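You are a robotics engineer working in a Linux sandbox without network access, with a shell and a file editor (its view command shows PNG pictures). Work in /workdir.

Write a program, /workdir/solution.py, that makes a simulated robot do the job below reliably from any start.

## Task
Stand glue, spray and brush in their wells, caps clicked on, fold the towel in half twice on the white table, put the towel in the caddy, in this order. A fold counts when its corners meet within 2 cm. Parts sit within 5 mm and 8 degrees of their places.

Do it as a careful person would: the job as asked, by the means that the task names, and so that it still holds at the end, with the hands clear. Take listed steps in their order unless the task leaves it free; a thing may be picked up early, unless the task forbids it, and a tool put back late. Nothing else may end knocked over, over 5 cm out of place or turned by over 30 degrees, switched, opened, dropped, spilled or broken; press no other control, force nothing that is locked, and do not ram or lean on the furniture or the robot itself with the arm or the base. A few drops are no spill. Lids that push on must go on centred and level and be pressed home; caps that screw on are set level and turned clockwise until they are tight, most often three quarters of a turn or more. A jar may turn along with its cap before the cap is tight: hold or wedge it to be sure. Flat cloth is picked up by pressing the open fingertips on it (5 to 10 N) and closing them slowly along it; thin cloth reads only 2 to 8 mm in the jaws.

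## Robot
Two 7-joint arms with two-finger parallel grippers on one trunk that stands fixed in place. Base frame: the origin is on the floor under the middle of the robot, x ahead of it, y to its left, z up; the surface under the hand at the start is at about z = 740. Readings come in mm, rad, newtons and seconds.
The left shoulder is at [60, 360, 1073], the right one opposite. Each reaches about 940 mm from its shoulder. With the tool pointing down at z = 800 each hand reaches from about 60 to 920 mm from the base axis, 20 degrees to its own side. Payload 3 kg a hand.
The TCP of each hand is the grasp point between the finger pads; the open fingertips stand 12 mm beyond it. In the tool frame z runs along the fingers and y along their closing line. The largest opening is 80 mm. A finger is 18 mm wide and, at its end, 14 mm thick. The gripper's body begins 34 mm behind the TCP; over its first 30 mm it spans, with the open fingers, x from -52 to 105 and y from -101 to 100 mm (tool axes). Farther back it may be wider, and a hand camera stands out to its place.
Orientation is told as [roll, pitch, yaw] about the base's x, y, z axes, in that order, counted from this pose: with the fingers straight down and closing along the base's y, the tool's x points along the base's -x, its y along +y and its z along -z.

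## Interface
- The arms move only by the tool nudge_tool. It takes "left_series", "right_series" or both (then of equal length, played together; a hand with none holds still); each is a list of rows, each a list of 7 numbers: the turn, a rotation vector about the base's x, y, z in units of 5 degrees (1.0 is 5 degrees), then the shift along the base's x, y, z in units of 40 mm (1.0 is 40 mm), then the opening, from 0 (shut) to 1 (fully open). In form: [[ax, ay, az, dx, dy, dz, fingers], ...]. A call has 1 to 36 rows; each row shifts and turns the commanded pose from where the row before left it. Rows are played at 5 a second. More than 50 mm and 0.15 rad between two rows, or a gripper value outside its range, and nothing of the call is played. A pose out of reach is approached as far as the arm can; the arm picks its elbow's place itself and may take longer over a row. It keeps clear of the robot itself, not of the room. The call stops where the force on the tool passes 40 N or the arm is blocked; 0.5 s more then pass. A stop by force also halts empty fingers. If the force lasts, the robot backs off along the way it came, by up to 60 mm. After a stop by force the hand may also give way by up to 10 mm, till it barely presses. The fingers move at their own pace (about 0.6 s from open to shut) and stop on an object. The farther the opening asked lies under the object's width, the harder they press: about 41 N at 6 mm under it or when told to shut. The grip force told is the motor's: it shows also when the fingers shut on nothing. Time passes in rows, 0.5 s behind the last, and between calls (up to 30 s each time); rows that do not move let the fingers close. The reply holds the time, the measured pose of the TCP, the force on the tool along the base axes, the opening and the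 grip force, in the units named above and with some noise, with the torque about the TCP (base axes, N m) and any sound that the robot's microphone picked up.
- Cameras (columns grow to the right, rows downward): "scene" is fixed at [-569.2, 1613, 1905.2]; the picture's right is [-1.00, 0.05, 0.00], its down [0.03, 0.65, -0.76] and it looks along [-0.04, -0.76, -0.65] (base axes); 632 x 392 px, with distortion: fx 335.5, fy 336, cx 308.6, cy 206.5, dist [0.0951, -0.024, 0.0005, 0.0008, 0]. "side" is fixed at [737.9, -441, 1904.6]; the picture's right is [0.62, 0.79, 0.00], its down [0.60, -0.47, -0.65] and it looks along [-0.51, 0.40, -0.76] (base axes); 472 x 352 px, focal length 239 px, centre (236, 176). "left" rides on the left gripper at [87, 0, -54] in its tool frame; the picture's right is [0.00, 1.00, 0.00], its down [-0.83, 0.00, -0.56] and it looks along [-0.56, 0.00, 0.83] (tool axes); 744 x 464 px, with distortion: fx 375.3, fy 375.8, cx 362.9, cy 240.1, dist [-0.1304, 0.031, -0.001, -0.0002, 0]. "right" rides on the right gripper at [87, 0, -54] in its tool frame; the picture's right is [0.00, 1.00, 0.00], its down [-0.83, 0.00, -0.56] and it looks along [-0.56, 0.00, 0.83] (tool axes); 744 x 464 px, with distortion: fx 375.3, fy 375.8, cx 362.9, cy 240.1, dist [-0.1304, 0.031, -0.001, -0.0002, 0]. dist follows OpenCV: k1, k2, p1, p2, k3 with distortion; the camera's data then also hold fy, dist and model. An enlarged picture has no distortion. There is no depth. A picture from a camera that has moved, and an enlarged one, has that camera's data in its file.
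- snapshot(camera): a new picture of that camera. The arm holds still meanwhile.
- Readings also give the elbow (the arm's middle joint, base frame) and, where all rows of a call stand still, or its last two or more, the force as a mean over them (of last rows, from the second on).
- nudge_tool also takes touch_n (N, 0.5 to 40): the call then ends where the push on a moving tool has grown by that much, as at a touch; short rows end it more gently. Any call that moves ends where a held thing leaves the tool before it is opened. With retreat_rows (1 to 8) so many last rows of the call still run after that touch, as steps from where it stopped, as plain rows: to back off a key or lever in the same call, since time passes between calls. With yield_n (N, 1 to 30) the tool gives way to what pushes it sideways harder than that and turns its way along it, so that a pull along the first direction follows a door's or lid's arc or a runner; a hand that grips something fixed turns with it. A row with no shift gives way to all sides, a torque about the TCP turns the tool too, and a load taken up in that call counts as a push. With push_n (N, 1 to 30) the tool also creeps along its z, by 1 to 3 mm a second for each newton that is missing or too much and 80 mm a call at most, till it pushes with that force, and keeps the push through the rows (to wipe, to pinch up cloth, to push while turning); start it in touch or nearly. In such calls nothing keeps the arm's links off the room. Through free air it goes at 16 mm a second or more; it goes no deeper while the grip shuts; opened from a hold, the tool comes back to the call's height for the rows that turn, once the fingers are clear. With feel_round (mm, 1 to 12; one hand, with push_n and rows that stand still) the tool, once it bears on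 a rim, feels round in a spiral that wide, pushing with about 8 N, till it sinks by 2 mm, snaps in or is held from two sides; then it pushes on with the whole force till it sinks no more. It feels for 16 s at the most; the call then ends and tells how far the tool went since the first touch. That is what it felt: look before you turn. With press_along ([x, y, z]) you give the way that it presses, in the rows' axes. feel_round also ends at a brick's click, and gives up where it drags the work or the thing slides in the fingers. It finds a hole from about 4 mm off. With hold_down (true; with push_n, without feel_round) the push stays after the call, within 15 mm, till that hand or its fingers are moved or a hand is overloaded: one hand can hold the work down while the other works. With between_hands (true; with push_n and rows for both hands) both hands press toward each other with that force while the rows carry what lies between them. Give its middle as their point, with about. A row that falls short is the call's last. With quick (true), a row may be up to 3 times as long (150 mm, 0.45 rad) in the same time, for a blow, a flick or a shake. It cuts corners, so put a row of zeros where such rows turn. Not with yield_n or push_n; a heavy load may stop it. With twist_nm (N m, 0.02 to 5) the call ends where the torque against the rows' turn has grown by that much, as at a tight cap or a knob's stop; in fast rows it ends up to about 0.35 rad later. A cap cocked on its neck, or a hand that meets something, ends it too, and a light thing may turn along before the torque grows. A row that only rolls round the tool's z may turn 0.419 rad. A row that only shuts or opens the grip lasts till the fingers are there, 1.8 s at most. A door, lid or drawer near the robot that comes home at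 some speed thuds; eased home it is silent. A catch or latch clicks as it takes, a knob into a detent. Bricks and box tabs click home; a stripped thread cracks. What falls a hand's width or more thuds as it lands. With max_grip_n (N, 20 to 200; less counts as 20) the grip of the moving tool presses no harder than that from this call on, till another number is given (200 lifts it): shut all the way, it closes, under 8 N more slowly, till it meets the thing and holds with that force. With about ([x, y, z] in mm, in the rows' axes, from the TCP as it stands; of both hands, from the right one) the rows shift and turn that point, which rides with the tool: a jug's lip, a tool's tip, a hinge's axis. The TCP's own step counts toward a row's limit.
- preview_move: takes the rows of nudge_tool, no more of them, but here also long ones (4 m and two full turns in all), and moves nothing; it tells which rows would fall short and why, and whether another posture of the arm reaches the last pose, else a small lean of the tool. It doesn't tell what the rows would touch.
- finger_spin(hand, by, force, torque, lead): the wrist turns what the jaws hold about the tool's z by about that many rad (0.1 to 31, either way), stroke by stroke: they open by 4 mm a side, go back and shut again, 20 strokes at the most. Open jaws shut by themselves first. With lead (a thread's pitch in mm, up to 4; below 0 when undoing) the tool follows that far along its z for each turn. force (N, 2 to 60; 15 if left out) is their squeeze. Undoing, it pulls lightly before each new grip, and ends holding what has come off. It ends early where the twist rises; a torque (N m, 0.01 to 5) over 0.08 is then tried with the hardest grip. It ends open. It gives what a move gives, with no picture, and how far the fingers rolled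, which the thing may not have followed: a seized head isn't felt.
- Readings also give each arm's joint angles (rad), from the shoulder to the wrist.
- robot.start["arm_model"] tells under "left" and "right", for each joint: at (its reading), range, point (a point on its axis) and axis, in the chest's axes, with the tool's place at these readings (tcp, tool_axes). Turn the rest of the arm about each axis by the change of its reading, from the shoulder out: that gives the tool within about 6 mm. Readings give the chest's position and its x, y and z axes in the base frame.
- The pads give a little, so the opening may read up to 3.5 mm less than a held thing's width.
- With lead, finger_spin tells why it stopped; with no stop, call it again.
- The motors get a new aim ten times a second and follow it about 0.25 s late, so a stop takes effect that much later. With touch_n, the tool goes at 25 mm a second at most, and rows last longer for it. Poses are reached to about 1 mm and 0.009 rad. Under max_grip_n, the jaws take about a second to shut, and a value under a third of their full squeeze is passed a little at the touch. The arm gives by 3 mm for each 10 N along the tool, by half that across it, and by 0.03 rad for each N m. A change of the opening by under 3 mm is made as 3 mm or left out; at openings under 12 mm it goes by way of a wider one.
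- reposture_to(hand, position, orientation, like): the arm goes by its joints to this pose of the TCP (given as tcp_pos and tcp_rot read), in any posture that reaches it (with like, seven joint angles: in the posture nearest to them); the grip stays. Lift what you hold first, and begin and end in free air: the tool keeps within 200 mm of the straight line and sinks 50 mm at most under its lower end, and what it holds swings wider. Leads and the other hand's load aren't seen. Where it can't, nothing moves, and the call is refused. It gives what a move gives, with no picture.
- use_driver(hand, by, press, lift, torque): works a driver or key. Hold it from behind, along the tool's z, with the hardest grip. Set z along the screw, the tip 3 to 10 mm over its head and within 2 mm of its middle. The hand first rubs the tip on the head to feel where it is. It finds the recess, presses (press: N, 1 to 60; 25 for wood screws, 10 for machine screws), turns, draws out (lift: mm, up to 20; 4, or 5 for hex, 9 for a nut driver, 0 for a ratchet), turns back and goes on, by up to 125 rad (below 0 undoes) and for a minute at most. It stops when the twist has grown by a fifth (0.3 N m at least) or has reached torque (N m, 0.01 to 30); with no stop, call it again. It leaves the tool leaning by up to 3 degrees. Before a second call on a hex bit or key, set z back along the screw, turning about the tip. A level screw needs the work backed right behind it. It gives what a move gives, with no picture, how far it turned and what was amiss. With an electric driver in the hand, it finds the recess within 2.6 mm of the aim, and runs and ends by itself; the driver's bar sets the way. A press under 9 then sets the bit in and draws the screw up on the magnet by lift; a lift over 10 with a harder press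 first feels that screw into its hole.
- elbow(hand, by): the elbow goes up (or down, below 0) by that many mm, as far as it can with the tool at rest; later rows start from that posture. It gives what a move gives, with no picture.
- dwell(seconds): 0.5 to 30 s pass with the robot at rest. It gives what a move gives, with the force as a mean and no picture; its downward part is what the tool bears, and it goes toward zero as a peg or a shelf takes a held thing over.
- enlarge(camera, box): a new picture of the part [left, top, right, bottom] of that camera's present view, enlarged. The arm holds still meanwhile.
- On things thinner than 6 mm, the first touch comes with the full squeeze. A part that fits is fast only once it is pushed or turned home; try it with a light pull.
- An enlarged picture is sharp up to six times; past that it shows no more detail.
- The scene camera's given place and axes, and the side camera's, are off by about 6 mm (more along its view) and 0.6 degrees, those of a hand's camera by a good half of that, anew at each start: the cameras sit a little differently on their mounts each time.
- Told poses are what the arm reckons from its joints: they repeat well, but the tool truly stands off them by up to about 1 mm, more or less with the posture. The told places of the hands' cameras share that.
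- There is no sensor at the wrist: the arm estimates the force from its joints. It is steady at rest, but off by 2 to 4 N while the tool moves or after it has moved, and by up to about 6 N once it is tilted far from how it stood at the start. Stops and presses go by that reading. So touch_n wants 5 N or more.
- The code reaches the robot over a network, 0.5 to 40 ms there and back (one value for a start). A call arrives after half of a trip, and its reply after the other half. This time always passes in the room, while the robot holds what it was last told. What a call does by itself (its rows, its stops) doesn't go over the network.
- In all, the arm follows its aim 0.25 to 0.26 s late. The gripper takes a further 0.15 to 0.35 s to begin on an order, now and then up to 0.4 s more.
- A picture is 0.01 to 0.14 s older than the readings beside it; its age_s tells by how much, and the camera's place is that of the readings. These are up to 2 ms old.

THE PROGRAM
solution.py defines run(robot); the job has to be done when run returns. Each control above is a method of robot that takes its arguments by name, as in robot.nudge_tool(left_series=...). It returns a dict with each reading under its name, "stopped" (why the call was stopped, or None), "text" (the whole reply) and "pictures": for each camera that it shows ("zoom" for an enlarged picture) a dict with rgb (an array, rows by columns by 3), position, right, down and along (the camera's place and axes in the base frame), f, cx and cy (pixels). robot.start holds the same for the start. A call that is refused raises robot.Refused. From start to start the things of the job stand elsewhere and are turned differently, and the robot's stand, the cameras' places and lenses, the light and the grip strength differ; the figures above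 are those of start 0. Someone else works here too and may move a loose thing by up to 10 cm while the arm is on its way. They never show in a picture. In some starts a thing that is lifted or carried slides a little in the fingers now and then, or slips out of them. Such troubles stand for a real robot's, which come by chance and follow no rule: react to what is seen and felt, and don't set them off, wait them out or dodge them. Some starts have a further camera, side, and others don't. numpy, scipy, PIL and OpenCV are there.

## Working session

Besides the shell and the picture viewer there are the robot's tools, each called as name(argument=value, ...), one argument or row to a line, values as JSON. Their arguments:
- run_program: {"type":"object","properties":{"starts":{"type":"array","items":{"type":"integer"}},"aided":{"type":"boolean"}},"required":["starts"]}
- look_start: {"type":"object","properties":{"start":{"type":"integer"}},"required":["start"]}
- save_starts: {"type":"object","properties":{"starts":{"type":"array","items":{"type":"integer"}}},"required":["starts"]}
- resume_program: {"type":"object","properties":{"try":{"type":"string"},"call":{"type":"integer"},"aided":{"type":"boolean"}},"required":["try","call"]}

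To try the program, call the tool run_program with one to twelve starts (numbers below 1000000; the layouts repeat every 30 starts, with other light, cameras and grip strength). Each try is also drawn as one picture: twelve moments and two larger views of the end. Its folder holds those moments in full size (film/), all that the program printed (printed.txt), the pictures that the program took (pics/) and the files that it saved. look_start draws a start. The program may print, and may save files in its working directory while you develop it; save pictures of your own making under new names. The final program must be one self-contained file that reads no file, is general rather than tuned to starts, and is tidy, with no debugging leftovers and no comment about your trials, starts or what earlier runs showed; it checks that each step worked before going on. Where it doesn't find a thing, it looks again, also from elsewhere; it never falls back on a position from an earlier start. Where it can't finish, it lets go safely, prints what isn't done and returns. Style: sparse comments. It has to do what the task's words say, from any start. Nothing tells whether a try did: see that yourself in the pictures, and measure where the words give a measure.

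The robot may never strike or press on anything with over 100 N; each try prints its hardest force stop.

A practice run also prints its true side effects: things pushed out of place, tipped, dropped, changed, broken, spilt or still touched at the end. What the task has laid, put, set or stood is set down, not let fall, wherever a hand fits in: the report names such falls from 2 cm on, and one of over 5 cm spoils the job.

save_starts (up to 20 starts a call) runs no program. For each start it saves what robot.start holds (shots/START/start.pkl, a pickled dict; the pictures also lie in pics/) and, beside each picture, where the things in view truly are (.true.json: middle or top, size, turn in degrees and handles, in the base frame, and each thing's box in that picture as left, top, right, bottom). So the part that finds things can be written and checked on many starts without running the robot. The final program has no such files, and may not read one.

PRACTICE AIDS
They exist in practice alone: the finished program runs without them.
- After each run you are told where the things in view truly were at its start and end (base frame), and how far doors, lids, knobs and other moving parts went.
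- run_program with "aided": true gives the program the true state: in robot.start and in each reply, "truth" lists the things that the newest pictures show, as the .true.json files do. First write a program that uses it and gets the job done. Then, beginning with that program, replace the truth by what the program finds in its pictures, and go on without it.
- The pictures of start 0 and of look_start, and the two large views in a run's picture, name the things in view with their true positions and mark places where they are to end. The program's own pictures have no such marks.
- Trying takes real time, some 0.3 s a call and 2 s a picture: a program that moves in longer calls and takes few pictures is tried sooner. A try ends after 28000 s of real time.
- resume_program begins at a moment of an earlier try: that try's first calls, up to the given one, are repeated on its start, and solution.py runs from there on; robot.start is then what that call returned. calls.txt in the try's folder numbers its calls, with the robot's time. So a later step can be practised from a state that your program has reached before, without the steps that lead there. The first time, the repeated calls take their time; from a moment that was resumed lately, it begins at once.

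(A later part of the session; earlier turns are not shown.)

```bash
cd /workdir; for d in runs/123_*/; do echo "== $d"; grep -hE "^(PAR|STRIP|OFF|TAKE|REL PACKET|EVEN|CRASH)" $d/log.txt | cut -c1-420; done; python3 dev/an123.py | grep ^123; tail -8 runs/123_start69/log.txt | cut -c1-400
```

```text
== runs/123_start40/
PAR flat 0 shear 0.3 diag 1.5 [6. 2. 3. 5.]
PAR flat 1 shear -4.7 diag -3.9 [5. 7. 2. 4.]
STRIP top-bottom [[0, -3, 2], [1, -4, 1]]
OFF 6
TAKE up [[10, 22, 2], [9, 21, 1], [-3, 35, 4], [-3, 34, 1]] [3.8, 3.5] [-1, 1]
REL PACKET spread 17 / 18 [[-1, -2, 5], [-5, -6, 7], [1, 2, 6], [9, 2, 1]] [29.7, 29.7]
EVEN [160. 166.]
== runs/123_start49/
PAR flat 0 shear 5.1 diag 3.1 [4. 2. 7. 5.]
PAR flat 1 shear -0.8 diag -6.9 [3. 6. 1. 6.]
STRIP top-bottom [[1, -6, 2], [1, -2, 1]]
OFF 9
TAKE up [[8, 21, 5], [7, 20, 4], [-1, 33, 2], [2, 25, 1]] [3.8, 3.8] [-1, 1]
REL PACKET spread 34 / 34 [[-1, -1, 7], [27, 12, 7], [1, 1, 2], [-3, -5, 8]] [29.8, 29.8]
EVEN [167.4 172.2]
== runs/123_start52/
PAR flat 0 shear 5.3 diag 9.3 [7. 1. 9. 5.]
PAR flat 1 shear -3.4 diag -4.4 [6. 3. 4. 2.]
STRIP top-bottom [[-2, -6, 0], [1, -2, 1]]
OFF 6
TAKE up [[8, 24, 2], [8, 23, 1], [0, 27, 3], [-2, 37, 2]] [4.2, 2.1] [2, -1]
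REL PACKET spread 28 / 28 [[0, 0, 3], [-4, -6, 2], [0, 0, 1], [20, 8, 3]] [29.9, 30.2]
EVEN [163.9 165. ]
== runs/123_start57/
PAR flat 0 shear 0.4 diag 3.9 [ 6.  9. 11.  5.]
PAR flat 1 shear -1.6 diag -5.2 [ 7.  6. 12.  6.]
STRIP top-bottom [[1, -7, 1], [3, -1, 1]]
OFF 9
TAKE up [[9, 17, 3], [10, 17, 2], [1, 34, 2], [3, 26, 6]] [11.6, 3.7] [-1, -1]
REL PACKET spread 125 / 125 [[-26, -41, 1], [-24, -42, 5], [24, 41, 1], [60, 50, 11]] [29.6, 29.9]
EVEN [186.9 220.8]
== runs/123_start59/
PAR flat 1 shear 3.6 diag 2.8 [5. 2. 4. 3.]
STRIP top-bottom [[0, -1, 2], [4, 2, 10]]
OFF 6
TAKE up [[3, 22, 11], [3, 23, 1], [6, 20, 3], [6, 20, 1]] [4.3, 4.0] [-4, 0]
REL PACKET spread 12 / 16 [[-1, -2, 14], [-5, -2, 3], [1, 2, 2], [7, 2, 1]] [30.2, 30.2]
EVEN [160.9 161.9]
== runs/123_start60/
PAR flat 0 shear -10.3 diag -8.5 [11.  4.  5.  4.]
PAR flat 1 shear -0.8 diag 0.2 [4. 1. 2. 4.]
STRIP top-bottom [[1, -2, 2], [3, 2, 2]]
OFF 9
TAKE up [[6, 19, 3], [6, 19, 1], [-1, 33, 4], [5, 20, 1]] [11.1, 4.3] [-1, -1]
REL PACKET spread 152 / 153 [[24, 54, 1], [-24, -62, 7], [-28, -54, 1], [56, 68, 17]] [30.2, 30.0]
EVEN [210.  218.8]
== runs/123_start61/
PAR flat 0 shear -0.8 diag 3.3 [8. 6. 4. 3.]
PAR flat 1 shear -3.8 diag -7.6 [ 6.  2. 10.  4.]
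STRIP top-bottom [[1, -5, 1], [2, -4, 9]]
OFF 6
TAKE up [[4, 20, 10], [5, 19, 1], [0, 40, 2], [2, 32, 5]] [3.8, 3.8] [-1, -1]
REL PACKET spread 25 / 25 [[0, -1, 13], [0, -5, 3], [0, 1, 1], [22, 7, 5]] [29.7, 30.1]
EVEN [164.1 167. ]
== runs/123_start67/
PAR flat 1 shear 1.1 diag 3.6 [5. 2. 2. 2.]
STRIP top-bottom [[1, -2, 7], [1, 0, 2]]
OFF 9
TAKE up [[6, 17, 2], [6, 18, 1], [0, 33, 7], [6, 24, 1]] [11.7, 4.3] [-1, 0]
REL PACKET spread 109 / 109 [[18, 26, 1], [-18, -29, 3], [-20, -26, 2], [50, 56, 1]] [30.0, 30.0]
EVEN [201.5 203.2]
== runs/123_start69/
CRASH mpt % 3)) |   File "solution.py", line 928, in overlook |     self.rig.travel(h, at(p, TABLE + height) - axes @ LENS, axes, FULL, height=880) |     ~~~~~~~~~~~~~~~^^^^^^^^^^^^^^^^^^^^^^^^^^^^^^^^^^^^^^^^^^^^^^^^^^^^^^^^^^^^^^^^ |   File "solution.py", line 262, in travel |     raise Failed(f"the {h} hand was stopped on its way: {stop}") | <run_path>.Failed: the right hand was stopped on its way: out of reach | 
== runs/123_start72/
PAR flat 0 shear 2.6 diag 10.9 [ 5.  5.  3. 18.]
PAR flat 1 shear -2.5 diag -8.5 [4. 8. 3. 9.]
STRIP top-bottom [[-1, -8, 1], [2, -4, 4]]
OFF 9
TAKE up [[5, 22, 5], [8, 20, 1], [-6, 51, 1], [-1, 35, 1]] [3.4, 4.2] [0, -1]
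OFF 4
TAKE up [[6, 11, 6], [6, 10, 1], [-2, 15, 2], [-3, 18, 1]] [7.8, 3.0] [-3, 0]
REL PACKET spread 35 / 36 [[-2, -8, 6], [26, 10, 8], [2, 8, 6], [-2, -11, 1]] [30.4, 30.0]
EVEN [164.1 176.3]
== runs/123_start81/
PAR flat 1 shear -0.6 diag -5.8 [ 2. 14.  8.  5.]
STRIP top-bottom [[0, -4, 9], [1, -2, 6]]
OFF 6
TAKE up [[4, 19, 11], [5, 19, 4], [7, 21, 9], [7, 20, 1]] [4.2, 3.9] [0, -1]
REL PACKET spread 8 / 15 [[-1, 0, 6], [-2, -4, 10], [1, 0, 15], [5, 0, 1]] [30.3, 30.0]
EVEN [160.2 161.8]
== runs/123_start89/
PAR flat 0 shear 29.6 diag 31.5 [39.  3.  7.  5.]
CRASH Traceback (most recent call last): |   File "solution.py", line 2357, in run |     try: main(robot) |          ~~~~^^^^^^^ |   File "solution.py", line 2385, in main |     if g.read['time'] > 330: raise Failed('late') |                              ^^^^^^^^^^^^^^^^^^^^ | <run_path>.Failed: late | 
123_start61  par 1  Ltop   4.2 Lbot  -0.3  Rtop   0.5 Rbot  -4.0 inset   37  z 756.2 r[0, -19, 0] F[1.3, 0.6, 10.3] w 3.8 OK
123_start81  par 1  Ltop   4.4 Lbot   1.4  Rtop   0.1 Rbot  -2.9 inset   36  z 756.0 r[0, -19, 0] F[0.0, 1.9, 12.2] w 4.2 OK
123_start40  par 1  Ltop   8.0 Lbot   4.5  Rtop   5.3 Rbot   1.8 inset   40  z 756.6 r[0, -19, 1] F[0.4, 3.7, 12.3] w 3.8 OK
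123_start57  par 1  Ltop   9.0 Lbot   5.0  Rtop   4.8 Rbot   0.8 inset   38  z 756.5 r[0, -19, 1] F[-1.5, 2.8, 12.7] w 11.6 OK
123_start72  par 1  Ltop  11.1 Lbot   5.1  Rtop   3.4 Rbot  -2.6 inset   39  z 756.4 r[0, -19, -1] F[2.8, 0.7, 10.4] w 3.4 
123_start59  par 1  Ltop   5.2 Lbot   5.7  Rtop  -0.3 Rbot   0.2 inset   38  z 756.2 r[0, -19, -1] F[0.0, 2.2, 9.4] w 4.3 OK
123_start67  par 1  Ltop   6.8 Lbot   5.8  Rtop  -0.5 Rbot  -1.5 inset   39  z 756.5 r[0, -19, 0] F[-1.4, -1.1, 10.6] w 11.7 OK
123_start49  par 1  Ltop  10.5 Lbot   6.5  Rtop   7.2 Rbot   3.2 inset   39  z 756.8 r[0, -19, 1] F[1.5, 0.8, 11.6] w 3.8 OK
123_start52  par 1  Ltop  10.5 Lbot   6.5  Rtop   9.7 Rbot   5.7 inset   37  z 756.9 r[0, -19, 1] F[-0.9, 3.6, 13.4] w 4.2 OK
123_start60  par 1  Ltop   9.1 Lbot   9.1  Rtop   3.4 Rbot   3.3 inset   40  z 756.7 r[0, -19, 1] F[-1.9, 3.5, 12.6] w 11.1 OK
#26 nudge_tool w2.9 t53.8 | R [543.0, 35.7, 1199.6] r[0, 25, 56] F[0.4, 0.5, 0.4] w80.0 g0 elbows [6.2, 369.8, 1395.0] [271.0, -167.9, 1232.9] joints [0.199, -0.422, 0.014, 2.704, 0.01, 0.862, -1.368] [0.799, 0.81, -0.208, 0.475, 0.003, 2.281, -0.351] !! right hand out of reach, approached as far as the arm can: row 5 (row 5: the arm is stretched; short by 17.0 mm and 0.052 rad)
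NOTE separate ['left', 'right']
#27 nudge_tool w1.0 t54.7 | L [428.4, 339.2, 1000.0] r[0, 0, -90] F[1.2, 0.2, 0.2] w79.5 g0
#28 nudge_tool w1.2 t55.9 | R [542.8, -24.0, 1198.6] r[0, 25, 56] F[0.2, 1.0, -0.7] w80.0 g0
#29 nudge_tool w1.8 t57.7 | R [550.1, 19.6, 1205.1] r[0, 25, 51] F[0.4, 0.1, -0.1] w80.0 g0 elbows [-3.0, 374.9, 1392.9] [269.0, -179.0, 1246.8] joints [0.131, -0.452, -0.08, 2.726, -0.044, 0.867, -1.485] [0.777, 0.757, -0.213, 0.552, 0.021, 2.26, -0.298] !! right hand out of reach, approached as far as the arm can: row 2 (row 2: the arm is stretched; short by 31.0 mm and 0.052 rad)
NOTE separate []
#30 nudge_tool w0.9 t58.5 | R [549.9, 19.6, 1206.8] r[0, 25, 51] F[0.0, 0.2, 0.9] w80.0 g0 elbows [-3.0, 374.9, 1392.9] [279.0, -176.0, 1231.0] joints [0.131, -0.452, -0.08, 2.726, -0.044, 0.867, -1.485] [0.759, 0.817, -0.206, 0.438, 0.026, 2.311, -0.298] !! right hand out of reach, approached as far as the arm can: row 1 (row 1: the arm is stretched; short by 9.0 mm and 0.0 rad)
CRASH mpt % 3)) |   File "solution.py", line 928, in overlook |     self.rig.travel(h, at(p, TABLE + height) - axes @ LENS, axes, FULL, height=880) |     ~~~~~~~~~~~~~~~^^^^^^^^^^^^^^^^^^^^^^^^^^^^^^^^^^^^^^^^^^^^^^^^^^^^^^^^^^^^^^^^ |   File "solution.py", line 262, in travel |     raise Failed(f"the {h} hand was stopped on its way: {stop}") | <run_path>.Failed: the right hand was stopped on its 
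```

```bash
cd /workdir && wc -l src/*.py && cat src/f_towel.py
```

```text
   302 src/a_base.py
   179 src/b_view.py
   370 src/c_things.py
   126 src/d_bench.py
   429 src/e_stow.py
   468 src/f_towel.py
   137 src/g_fold.py
   177 src/h_carry.py
    32 src/i_run.py
  2220 total


# ---------------------------------------------------------------- the towel's outline

WIDTH = 315.0
PRESS = 751.0
PATIENCE = 9.0
LEAN = (-19, -19)


class Tip:
    """A point of the outline that juts out, with the two straight stretches that leave it."""

    def __init__(self, border, k):
        self.p, self.arms, self.runs, middles, wobble = border[k], [], [], [], []
        for way in (1, -1):
            side = border[(k + way * np.arange(6, 345)) % len(border)]
            middle = side[:30].mean(0)
            arm = np.linalg.svd(side[:30] - middle)[2][0]
            arm *= np.sign(arm @ (middle - self.p))
            wobble.append(np.std((side[:30] - middle) @ np.cross(arm, UP)))
            bends = [abs((side[:n] - side[0]) @ np.cross(unit(side[n] - side[0]), UP)).max() > 2.5 + n / 60
                     for n in range(20, len(side), 4)]
            self.runs.append(side[16 + 4 * (bends + [True]).index(True)] - self.p)
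            self.arms.append(arm)
            middles.append(middle)
        self.angle = (heading(self.arms[1]) - heading(self.arms[0])) % 360
        along = np.linalg.lstsq(np.c_[self.arms[0], -self.arms[1]], middles[1] - middles[0], rcond=None)[0]
        self.blunt = np.linalg.norm(border - middles[0] - along[0] * self.arms[0], axis=1).min()
        self.wobble = max(wobble)
        self.chance = (0.1 + 0.85 * math.exp(-((self.angle - 90) / 15) ** 2) * math.exp(-(self.wobble / 2.5) ** 2))

    def normal(self, k):
        return np.cross(self.arms[k], UP) * (1 - 2 * k)

    def holds(self):
        """Places to nip it, each with the way out over the edge and its worth."""
        out = -unit(self.arms[0] + self.arms[1])
        along = 18 / math.tan(math.radians(min(self.angle, 100) / 2))
        beside = [(self.p + along * self.arms[k], self.normal(k), 1.0) for k in (0, 1)]
        return beside + [(self.p - 4 * out, out, 0.85)]


class Sheet:
    """The towel's outline on the table, counter-clockwise in steps of a millimetre."""

    def __init__(self, view, chart, blob, whole):
        self.view, self.whole, self.area = view, whole, blob.sum() * chart.cell ** 2 / WIDTH ** 2
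        self.middle = at(chart.place(np.argwhere(blob).mean(0)[::-1])[0], 0)
        line = ndimage.gaussian_filter1d(np.pad(chart.place(outline(blob)), ((0, 0), (0, 1))), 1.5, axis=0, mode="wrap")
        way = np.r_[0, np.cumsum(np.linalg.norm(np.diff(line, axis=0), axis=1))]
        self.border = np.column_stack([np.interp(np.arange(way[-1]), way, column) for column in line.T])
        self.tips = [Tip(self.border, k) for k in self.bends(22, 145)]
        self.box = np.pad(cv2.boxPoints(cv2.minAreaRect(self.border[:, :2].astype(np.float32))), ((0, 0), (0, 1))).astype(float)
        self.sides = np.sort([norm(self.box[k] - self.box[1]) for k in (0, 2)])
        self.corners = np.array([self.border[np.argmax(self.border @ (b - self.box.mean(0)))] for b in self.box])

    def bends(self, arm, angle):
        """Where the outline, taken over arms of that length, juts out with less than that angle."""
        ahead, behind = (np.roll(self.border, k, 0) - self.border for k in (-arm, arm))
        bend = np.degrees(np.arctan2(behind[:, 1], behind[:, 0]) - np.arctan2(ahead[:, 1], ahead[:, 0])) % 360
        return np.flatnonzero((bend == ndimage.minimum_filter1d(bend, 2 * arm - 3, mode="wrap")) & (bend < angle))

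    def ragged(self, corner):
        """How far apart the corners of the layers are that show near a corner."""
        tips = [p for p in self.border[self.bends(4, 152)] if norm(p - corner) < 70]
        return max((norm(a - b) for a, b in itertools.combinations(tips, 2)), default=0.0)

    def creased(self, corner):
        """The steepest shading on the cloth near a corner."""
        chart = Chart(corner[:2] - 90, corner[:2] + 90, 1.0)
        light = cv2.GaussianBlur(np.log(self.view.sample(self.view.image, chart.points(TABLE + 5)).mean(2) + 0.02), (0, 0), 1.5)
        cloth = cv2.fillPoly(np.zeros(light.shape, np.uint8), [chart.index(self.border)[:, ::-1].astype(np.int32)], 1)
        return np.percentile(np.hypot(*np.gradient(light))[ndimage.distance_transform_edt(cloth) > 9], 99)

    def grazing(self, out):
        """How far the outline goes in a direction, and how far the ray that grazes it there runs for each mm that it falls."""
        reach = (self.border @ out).max()
        return vec(reach, (reach - self.view.eye @ out) / (self.view.eye[2] - TABLE - 2))

    def squared(self, corner):
        """Where the straight parts of the two sides that lead to a corner would meet."""
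        k = np.linalg.norm(self.border - corner, axis=1).argmin()
        lines = [cv2.fitLine(self.border[(k + way * np.arange(22, 110)) % len(self.border), :2].astype(np.float32),
                             cv2.DIST_L1, 0, 0.01, 0.01)[:, 0] for way in (1, -1)]
        along = np.linalg.lstsq(np.c_[lines[0][:2], -lines[1][:2]], lines[1][2:] - lines[0][2:], rcond=None)[0]
        return at(lines[0][2:] + along[0] * lines[0][:2], 0)

    def ends(self, way):
        """The far and the near corners along a way, each by the hand on whose side it lies."""
        corners = sorted(map(self.squared, self.corners), key=lambda p: -p @ way)
        return [dict(zip(HANDS, sorted(pair, key=lambda p: p @ np.cross(way, UP)))) for pair in (corners[:2], corners[2:])]

    def axis(self, wish):
        """The direction of a side that comes nearest to the wished one."""
        return max((unit(a - b) for a, b in zip(self.box, np.roll(self.box, 1, 0))), key=lambda way: way @ wish)

    def lengthwise(self):
        way = unit(max((self.box[k] - self.box[1] for k in (0, 2)), key=norm))
        return way if way[1] > 0 else -way

    def blunt(self):
        """How far each corner falls short of the rectangle round the towel."""
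        return np.linalg.norm(self.box - self.corners, axis=1)

    def shear(self):
        far, near = self.ends(self.axis(vec(1, 0, 0)))
        return sum(near[h] - far[h] for h in HANDS) @ unit(far["left"] - far["right"] + near["left"] - near["right"]) / 2

    def shaped(self, folds, slack=1.0):
        """Whether it has the size of a towel with so many even folds."""
        sides = WIDTH / vec(1 + (folds > 0), 1 + (folds > 1))
        return (abs(self.sides - sides - 1.5).max() < 9 * slack and self.area * 2 ** folds > 1 - 0.07 * slack
                and self.blunt().max() < 45 * slack)


def find_sheet(view, far, z=TABLE + 2, reach=400):
    chart = Chart(view.eye[:2] - reach, (min(view.eye[0] + reach, far), view.eye[1] + reach), 1.0)
    level = chart.points(z)
    orange = view.sample(255 * view.tones["orange"].astype(np.uint8), level) > 127
    found = blobs(cv2.morphologyEx(orange.astype(np.uint8), cv2.MORPH_CLOSE, np.ones((3, 3))), 6000)
    if not found:
        return None
    unseen = ndimage.binary_dilation(view.sample(view.open.astype(np.uint8), level) == 0, iterations=4)
    return Sheet(view, chart, ndimage.binary_fill_holes(found[0]), not (unseen & found[0]).any())


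# ---------------------------------------------------------------- handling the towel

def nip_axes(out, side, tilt=0.0, dip=3.0):
    """Fingers closing across an edge that faces `out`, the outer one lower, the camera to the left (1) or right (-1)."""
    return turn(np.cross(UP, out), dip) @ tool(heading(out) - 90 * side, tilt)


def gap(poses, opening=44):
    """The least distance between the two hands."""
    left, right = (p + hand_points(opening) @ axes.T for p, axes in poses.values())
    return cKDTree(left).query(right, distance_upper_bound=60)[0].min()


def abreast(middle, across, span, tilts, turns=(0, 0)):
    """Both hands with their cameras outward; `across` is the heading from the right one to the left one."""
    return {h: (middle + SIDE[h] * toward(across) * span / 2, tool(across - 180 * (h == "left") + turns[k], tilts[k]))
            for k, h in enumerate(HANDS)}


def raised(poses, z, apart=0.0):
    middle = np.mean([p for p, _ in poses.values()], 0)
    return {h: (at(p + apart * unit(p - middle), z), axes) for h, (p, axes) in poses.items()}


class Folder:
    def __init__(self, bench):
        self.bench, self.rig = bench, bench.rig
        self.place = vec(bench.near + 220, -230, 0)
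        self.start = max(bench.near + 20, 372)
        self.side = next((y for y in range(70, -150, -5) if self.side_fits(y)), -150)
        self.laid, self.began = False, self.rig.read["time"]

    # ------------------------------------------------------------ room and reach

    def fits(self, h, p, axes, opening=44):
        if not (within_reach(h, p, axes) and within_reach(h, at(p, 860), axes)):
            return False
        skin = hand_points(opening)
        points = p + skin @ axes.T
        fingers = skin[:, 2] > -12
        return (self.bench.caddy.level(points[fingers], 8).max() == TABLE and points[fingers, 0].min() > self.bench.near + 2
                and self.bench.headroom(points[~fingers], self.bench.things(), 10) > 5)

    def side_fits(self, y):
        """Whether the towel's left side, and the left hand on it, stay clear of the caddy."""
        side = np.linspace((self.start - 20, y, PRESS), (self.start + WIDTH + 40, y, PRESS), 14)
        return self.bench.caddy.level(side, 22).max() == TABLE and all(
            self.bench.room((p + (0, 10, 12), tool(-90)), 44, self.bench.things(), 15) > 5 for p in side)

    def leaning(self, middle, across, span):
        """The least outward lean that keeps the wrists apart and the hands within reach."""
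        least = np.clip((250 - span) / 8, 0, 17)
        options = [(-min(least + extra, 20), -least) for extra in (0, 6, 12, 18)]
        return next((tilts for tilts in options if within_reach("left", *abreast(middle, across, span, tilts)["left"])), options[-1])

    def grips(self, h, holds, yaw, least):
        """Poses for nipping at one of the holds, each with its worth, the best first."""
        found = []
        for (p, out, worth), side in itertools.product(holds, (-1, 1)):
            change = abs(wrap(heading(out) - 90 * side - yaw))
            if change < 100:
                for tilt in (-least, -least - 9, -20):
                    pose = (at(p - 12 * out, PRESS - 0.1 * tilt), nip_axes(out, side, max(tilt, -20), 1))
                    if self.fits(h, *pose):
                        found.append((worth * (1 - (change / 200) ** 2), pose))
                        break
        return sorted(found, key=lambda grip: -grip[0])

    # ------------------------------------------------------------ looking and gripping

    def make_way(self, h):
        self.part()
        self.rig.straighten(OTHER[h])
        self.rig.stand_by(OTHER[h])
        self.rig.straighten(h)

    def look(self, height=500):
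        self.make_way("right")
        around = itertools.cycle([(0, 0, 0), (0, -200, 0), (0, 200, 0)])
        for attempt in range(5):
            p = np.clip(self.place, (400, -450, 0), (620, 50, 0))
            view = self.bench.overlook("right", p, min(height + 60 * attempt, 600), 90 - 45 * (attempt % 3))
            sheet = find_sheet(view, self.bench.far)
            self.place = sheet.middle if sheet else vec(self.bench.near + 220, -230, 0) + next(around)
            if sheet and sheet.whole:
                draw_sheet(self.rig, view, sheet)  #D
                return sheet
        raise Failed("the towel was not found")

    def approach(self, poses):
        return self.rig.glide(raised(poses, 890, 25)) + [raised(poses, 815)]

    def go(self, legs, **options):
        stop = self.rig.play(legs, **options)
        if stop:
            raise Failed(f"the hands were stopped: {stop}")

    def press(self, poses, jaw, force=8):
        """Sets the open fingertips on the cloth with about 8 N."""
        rig = self.rig
        self.go(self.approach(poses) + [{h: (p + 14 * UP, None, jaw) for h, (p, _) in poses.items()} | {"speed": 100}])
        lag = {h: np.clip(rig.aim[h][0] - rig.pos(h), -2, 2) for h in poses}
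        free = {h: rig.force(h)[2] for h in poses}
        rig.play([{h: (p + lag[h] + 3.5 * UP,) for h, (p, _) in poses.items()}], speed=30)
        push = {h: rig.force(h)[2] - free[h] for h in poses}
        rig.play([{h: (rig.aim[h][0] + (0.3 * (push[h] - force) if push[h] > 4.5 else -1.1 - 0.3 * force) * UP,) for h in poses}], speed=25)
        X['before'] = {h: round(rig.force(h)[2] - free[h], 1) for h in poses}  #D

    def nip(self, poses, jaw=40, force=8):
        """Pinches the cloth up; returns whether every hand holds it."""
        rig = self.rig
        self.press(poses, jaw, force)
        rig.play([{h: (None, None, 0) for h in poses}], max_grip_n=40)
        rig.play([{h: (rig.aim[h][0] + 3 * UP, None, 0) for h in poses}, {**{h: () for h in poses}, "rows": 2}], max_grip_n=200)
        niplog(rig, poses, X['before'])  #D
        return self.holding(poses)

    def holding(self, hands):
        return all(self.rig.width(h) > 0.8 for h in hands)

    def let_go(self, hands, jaw=30, away=(0, 0, 0)):
        rig = self.rig
        rig.play([{h: (None, None, jaw) for h in hands}])
        rig.play([{h: (rig.aim[h][0] + away,) for h in hands},
                  {h: (at(rig.aim[h][0] + away, max(rig.aim[h][0][2], 795)),) for h in hands}], speed=100)

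    def part(self):
        """Takes the hands up and apart."""
        rig = self.rig
        if max(rig.aim[h][0][2] for h in HANDS) < 880:
            rig.play([{h: (p + (0, -40 * (h == "right"), 0), axes) for h, (p, axes) in raised(rig.aim, 890, 15).items()}])

    # ------------------------------------------------------------ spreading

    def lay(self, span, tilts, y, top, end, rolls, beyond):
        edge, low = self.bench.near, max(815, top - 190)
        path = [(min(edge + 140, self.rig.aim["right"][0][0]), top, 0.5), *[(edge - beyond, top, 1)] * 4, (edge - beyond, top - 105, 1),
                (edge + 110, low, 1), (edge + 150, max(810, low - 30), 0.9), (end - 62, 795, 0.45), (end - 22, 772, 0.2), (end, 762, 0)]
        return [{h: (p, turn((0, 1, 0), part * roll) @ axes)
                 for roll, (h, (p, axes)) in zip(rolls, abreast(vec(x, y, z), 90, span, tilts).items())} for x, z, part in path]

    def lane_fits(self, legs):
        """Whether the left hand, and the cloth's side beside it, pass the caddy."""
        poses = [leg["left"] for leg in legs]
        between = [pose for a, b in zip(poses, poses[1:]) for pose in sweep("left", a, b, 3)]
        side = np.linspace(at(poses[1][0], PRESS), at(poses[-1][0], PRESS), 14) + (20, 18, 0)
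        return (self.bench.caddy.level(side, 18).max() == TABLE
                and all(self.bench.room(pose, 30, self.bench.things(), 12) > 5 for pose in between))

    def over_edge(self, span, lean, y, top, end):
        """Ways to let the hanging cloth down beyond the table's edge and draw it over that, which keeps its hems straight."""
        for beyond, rolls, tilts in itertools.product((35, 22, 10), ((25, 45), (45, 45), (10, 55)),
                                                      (lean, (lean[0] / 2, 1.2 * lean[1]), (-20, lean[1]))):
            lanes = [self.lay(span, tilts, lane, top, end, rolls, beyond) for lane in np.arange(max(y, -399), -400, -10)]
            yield next(filter(self.lane_fits, lanes), lanes[-1])

    def drape(self, poses, length, end, ways=()):
        """Draws the hanging cloth over the table toward the robot, then away from it, and leaves it there."""
        rig, top = self.rig, TABLE + length + 25
        x = max(end - length - 110, 280)
        rig.play([poses(590, top + 5), poses(590, top + 5) | {"rows": 4}, poses(530, top - 35), poses(450, top - 80),
                  poses(375, top - 150), poses(x + 40, top - 40), poses(x, top + 5)], speed=200)
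        path = [(x + 40, top - 30), (x + 130, top - 50), (end - 55, 798), (end - 25, 778), (end, 768)]
        legs = next((legs for legs in ways if self.holding(HANDS) and rig.can(legs, 40)), None)
        log('DRAPE', 'edge' if legs else 'plain')  #D
        if not legs or rig.play(legs, speed=160, spin=0.11):
            rig.play([poses(*point) for point in path], speed=220)
        laid = {h: (p + (3, 0, 0), axes) for h, (p, axes) in rig.aim.items() if h in poses(0, 0)}
        self.let_go(laid, away=(20, 0, 0))
        self.iron(lambda ahead, z: {h: (at(p + (20 + ahead, 0, 0), z), axes) for h, (p, axes) in laid.items()})

    def iron(self, poses, back=35):
        """The front fingertip skims the cloth, turns over what is folded back from a crease, and presses it flat."""
        def tip(ahead, z, speed):
            return {h: (p + 5 * abs(axes[2, 2] + 1) ** 0.5 * UP, axes, 44) for h, (p, axes) in poses(ahead - 36, z).items()} | {"speed": speed}

        self.rig.play([tip(-back, 795, 150), tip(-back, 762, 100), tip(5 - back, 756.5, 30), tip(-8, 756.5, 40), tip(5, 758, 40),
                       tip(15, 753, 25), tip(15, 753, 25), tip(15, 815, 120)])

    def smooth(self, corner, out, blunt):
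        """Strokes out a corner that is turned up."""
        for h in HANDS[::-1]:
            for _, (p, axes) in self.grips(h, [(corner - 22 * out, out, 1)], easy_yaw(h, corner), 0)[:1]:
                mark('smooth', [p])  #D
                self.make_way(h)
                self.go(self.approach({h: (p - 40 * out, axes)}))
                return self.iron(lambda ahead, z: {h: (at(corner + (ahead - 12) * out, z), axes)}, 1.45 * blunt + 3)

    def slant(self, end):
        """A lane from near the left hand toward the far right, well clear of the caddy, as a function of length and height."""
        for y in range(-60, -300, -20):
            sine = np.clip((y - self.bench.right - 150) / (end - 350), 0, 0.5)
            origin, way = vec(350, y, 0), vec(math.sqrt(1 - sine ** 2), -sine, 0)
            if self.bench.caddy.level(origin + np.outer(np.linspace(-50, end - 350, 14), way), 115).max() == TABLE:
                break
        return lambda x, z: at(origin + (x - 350) * way, z)

    def by_one(self, pose, **nip):
        """Hangs the towel from one place, which leaves a true corner trailing."""
        rig, end = self.rig, min(self.start + 440, self.bench.far - 85)
        lane = self.slant(end)
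        mark('one', [pose[0]])  #D
        if not self.nip({"right": pose}, **nip):
            self.let_go(["right"])
            return False
        rig.move("right", at(pose[0], 900))
        rig.play([{"right": pose} for pose in sweep("right", rig.aim["right"], (lane(480, 1100), tool(90)))])
        self.drape(lambda x, z: {"right": (lane(x, z), tool(90))}, 380, end)
        self.place, self.laid = lane(end - 210, 0), True
        return True

    def by_tip(self, sheet):
        for tip in sorted(sheet.tips, key=lambda tip: -tip.chance - norm(tip.p - sheet.middle) / 200):
            for _, pose in self.grips("right", tip.holds(), 50, 0)[:1]:
                return self.by_one(pose)
        raise Failed("no part of the towel can be gripped")

    def unfold(self, sheet):
        """Hangs a folded towel from the open corner of its top layer alone."""
        corner = min(sheet.corners, key=lambda p: p @ vec(2, -1, 0))
        p = at(corner + 42 * unit(sheet.middle - corner), PRESS + 2)
        return any(self.by_one((p, tool(90)), jaw=jaw, force=force) for jaw, force in ((30, 6), (40, 8)))

    def pairs(self, sheet):
        """Pairs of holds with how much nearer to flat the towel is likely to get by them."""
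        square = abs(sheet.sides - WIDTH).max() < 15 and sheet.area > 0.8
        chance = {tip: max(tip.chance, square * (0.9 - np.linalg.norm(sheet.box - tip.p, axis=1).min() / 80))
                  * (1 if not self.laid or tip.p[0] < sheet.middle[0] else 0.7) for tip in sheet.tips}
        for a, b in itertools.combinations(sheet.tips, 2):
            span = norm(a.p - b.p)
            joined = any(norm(one.p + run - other.p) < 25 for one, other in ((a, b), (b, a)) for run in one.runs)
            both = chance[a] * chance[b]
            worth = (0.25 * max(chance[a], chance[b]) + 0.05) * min(span / WIDTH, 1)
            if abs(span - WIDTH + 5) < 20 and (joined or square):
                worth += max(both, 0.4 * max(chance[a], chance[b]))
            else:
                worth += both * (0.15 if span > WIDTH + 15 else 0.5)
            yield worth, a.holds(), b.holds()
        for tip, k in itertools.product(sheet.tips, (0, 1)):
            length, along = norm(tip.runs[k]), unit(tip.runs[k])
            if 150 < length < WIDTH + 10:
                out = np.cross(along, UP) * (1 - 2 * k)
                yield 0.75 * chance[tip] * length / WIDTH, tip.holds(), [(tip.p + (length - 15) * along, out, 1.0)]

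    def best_pair(self, sheet):
        rig, found = self.rig, []
        for worth, *pair in self.pairs(sheet):
            for holds in (pair, pair[::-1]):
                line = holds[0][0][0] - holds[1][0][0]
                skew = wrap(heading(line) - 90)
                if norm(line) > 125 and abs(skew) < 108:
                    least = np.clip((250 - norm(line)) / 8, 0, 17)
                    grips = [self.grips(h, options, skew - 90 * SIDE[h], least) for h, options in zip(HANDS, holds)]
                    both = [(worth * a * b * (1 - (skew / 400) ** 2), {"left": left, "right": right})
                            for (a, left), (b, right) in itertools.product(*grips)]
                    found += sorted((each for each in both if gap(each[1]) > 18), key=lambda each: -each[0])[:3]
        for worth, poses in sorted(found, key=lambda pair: -pair[0])[:24]:
            if rig.can(self.approach(poses) + [poses] + self.hoist(poses), 120):
                log('  pair', round(worth, 2))  #D
                return poses
        return None

    def hoist(self, poses):
        """Legs that lift both hands from their holds to side by side over the free part of the table."""
        left, right = (p for p, _ in poses.values())
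        across, span = 90 + wrap(heading(left - right) - 90), norm(left - right)
        own = [angles(h, *poses[h]) for h in HANDS]
        middle = vec(430, self.side - max(span, WIDTH) / 2, 1060)
        first = np.r_[(left + right)[:2] / 2, 830, across, span, own[0][1], own[1][1],
                      wrap(own[0][0] - across + 180), wrap(own[1][0] - across)]
        last = np.r_[middle, 90, span, self.leaning(middle, 90, span), 0, 0]
        return [abreast(q[:3], q[3], q[4], q[5:7], q[7:]) for q in np.linspace(first, last, 4)]

    def by_pair(self, poses):
        """Lifts the towel by two holds, draws it taut between them and lays it down again."""
        rig = self.rig
        mark('two', [p for p, _ in poses.values()])  #D
        if not self.nip(poses):
            return self.let_go(HANDS)
        rig.play(self.hoist(poses), spin=0.12)
        middle, span = (rig.aim["left"][0] + rig.aim["right"][0]) / 2, norm(rig.aim["left"][0] - rig.aim["right"][0])
        last = np.r_[middle, 90, span, self.leaning(middle, 90, span)]
        rig.play([abreast(last[:3], 90, 1.45 * WIDTH, last[5:7])], touch_n=7)
        if not self.holding(HANDS): log('NOTE lost')  #D
        taut = norm(rig.pos("left") - rig.pos("right"))
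        log('TAUT', round(span), round(taut), rig.force('left'), rig.force('right'), rig.width('left'), rig.width('right'))  #D
        span = min(taut - 8, self.side - self.bench.right - 125)
        y = min(self.side - 15 - span / 2, max(self.side - WIDTH / 2 - 20, self.bench.right + 125 + span / 2))
        length = math.hypot(300, max(0, 290 - taut)) if taut < 340 else 260
        end = self.start + min(length - 10, 320)
        tilts = self.leaning(vec(end, y, 762), 90, span)
        rig.play([abreast(last[:3], 90, span, last[5:7])], speed=60)
        ways = itertools.islice(self.over_edge(span, tilts, y, 1070, end), 9 * (abs(taut - 285) < 15))
        self.drape(lambda x, z: abreast(vec(x, y, z), 90, span, tilts), length, end, ways)
        self.place, self.laid = vec(end - 135, y, 0), True

    def rise(self, sheet, corners, back, height, tilt, jaw):
        """How high the highest of some corners stands, from a second, low view across the towel."""
        target, way = np.mean(corners, 0), sheet.axis(vec(1, 0, 0))
        out = unit(target - sheet.middle)
        axes = tool(heading(out), tilt)
        pose = at(target - back * out, TABLE + height) - axes @ LENS, axes
        if self.rig.reaches("right", self.rig.route("right", self.rig.aim["right"], pose, 900)):
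            self.rig.travel("right", *pose, jaw, height=900)
            seen = find_sheet(self.rig.look("right"), self.bench.far, reach=520)
            if seen:
                diagonals = [unit(sum(np.sign((p - sheet.middle) @ side) * side for side in (way, np.cross(UP, way)))) for p in corners]
                log('RISE', [round(2 + np.divide(*(seen.grazing(d) - sheet.grazing(d))), 1) for d in diagonals], [I(p[:2]) for p in corners])  #D
                return 2 + max(np.divide(*(seen.grazing(d) - sheet.grazing(d))) for d in diagonals)
        log('NOTE no rise view')  #D
        return 0.0

    def curl(self, sheet):
        """How high the near corners stand, which will end on the outside of the folds."""
        way = sheet.axis(vec(1, 0, 0))
        corners = sorted(sheet.box, key=lambda p: p @ way)[:2]
        return self.rise(sheet, corners, min(390, 775 - np.mean(corners, 0)[0]), 280, 0, 0)

    def slack(self):
        """The longer the work lasts, the less is asked of it."""
        return (self.rig.read["time"] - self.began) / 300

    def spread(self, sheet):
        """Works on the towel until it lies flat and open, with its near corners lying down."""
        stroked, flaws = False, 0
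        while self.slack() < PATIENCE:
            flat, blunt = sheet.shaped(0), sheet.blunt()
            cornered = flat and blunt.max() < 15 + self.slack()
            if cornered and abs(sheet.shear()) < 11 + flaws and self.curl(sheet) < 7 + flaws:
                return sheet
            flaws += cornered
            stroked = flat and not (cornered or stroked)
            if stroked:
                for corner, short in zip(sheet.box[blunt >= 15], blunt[blunt >= 15]):
                    self.smooth(corner, unit(corner - sheet.middle), short)
            elif poses := self.best_pair(sheet):
                self.by_pair(poses)
            else:
                self.by_tip(sheet)
            sheet = self.look()
        raise Failed("the towel could not be spread out")
```

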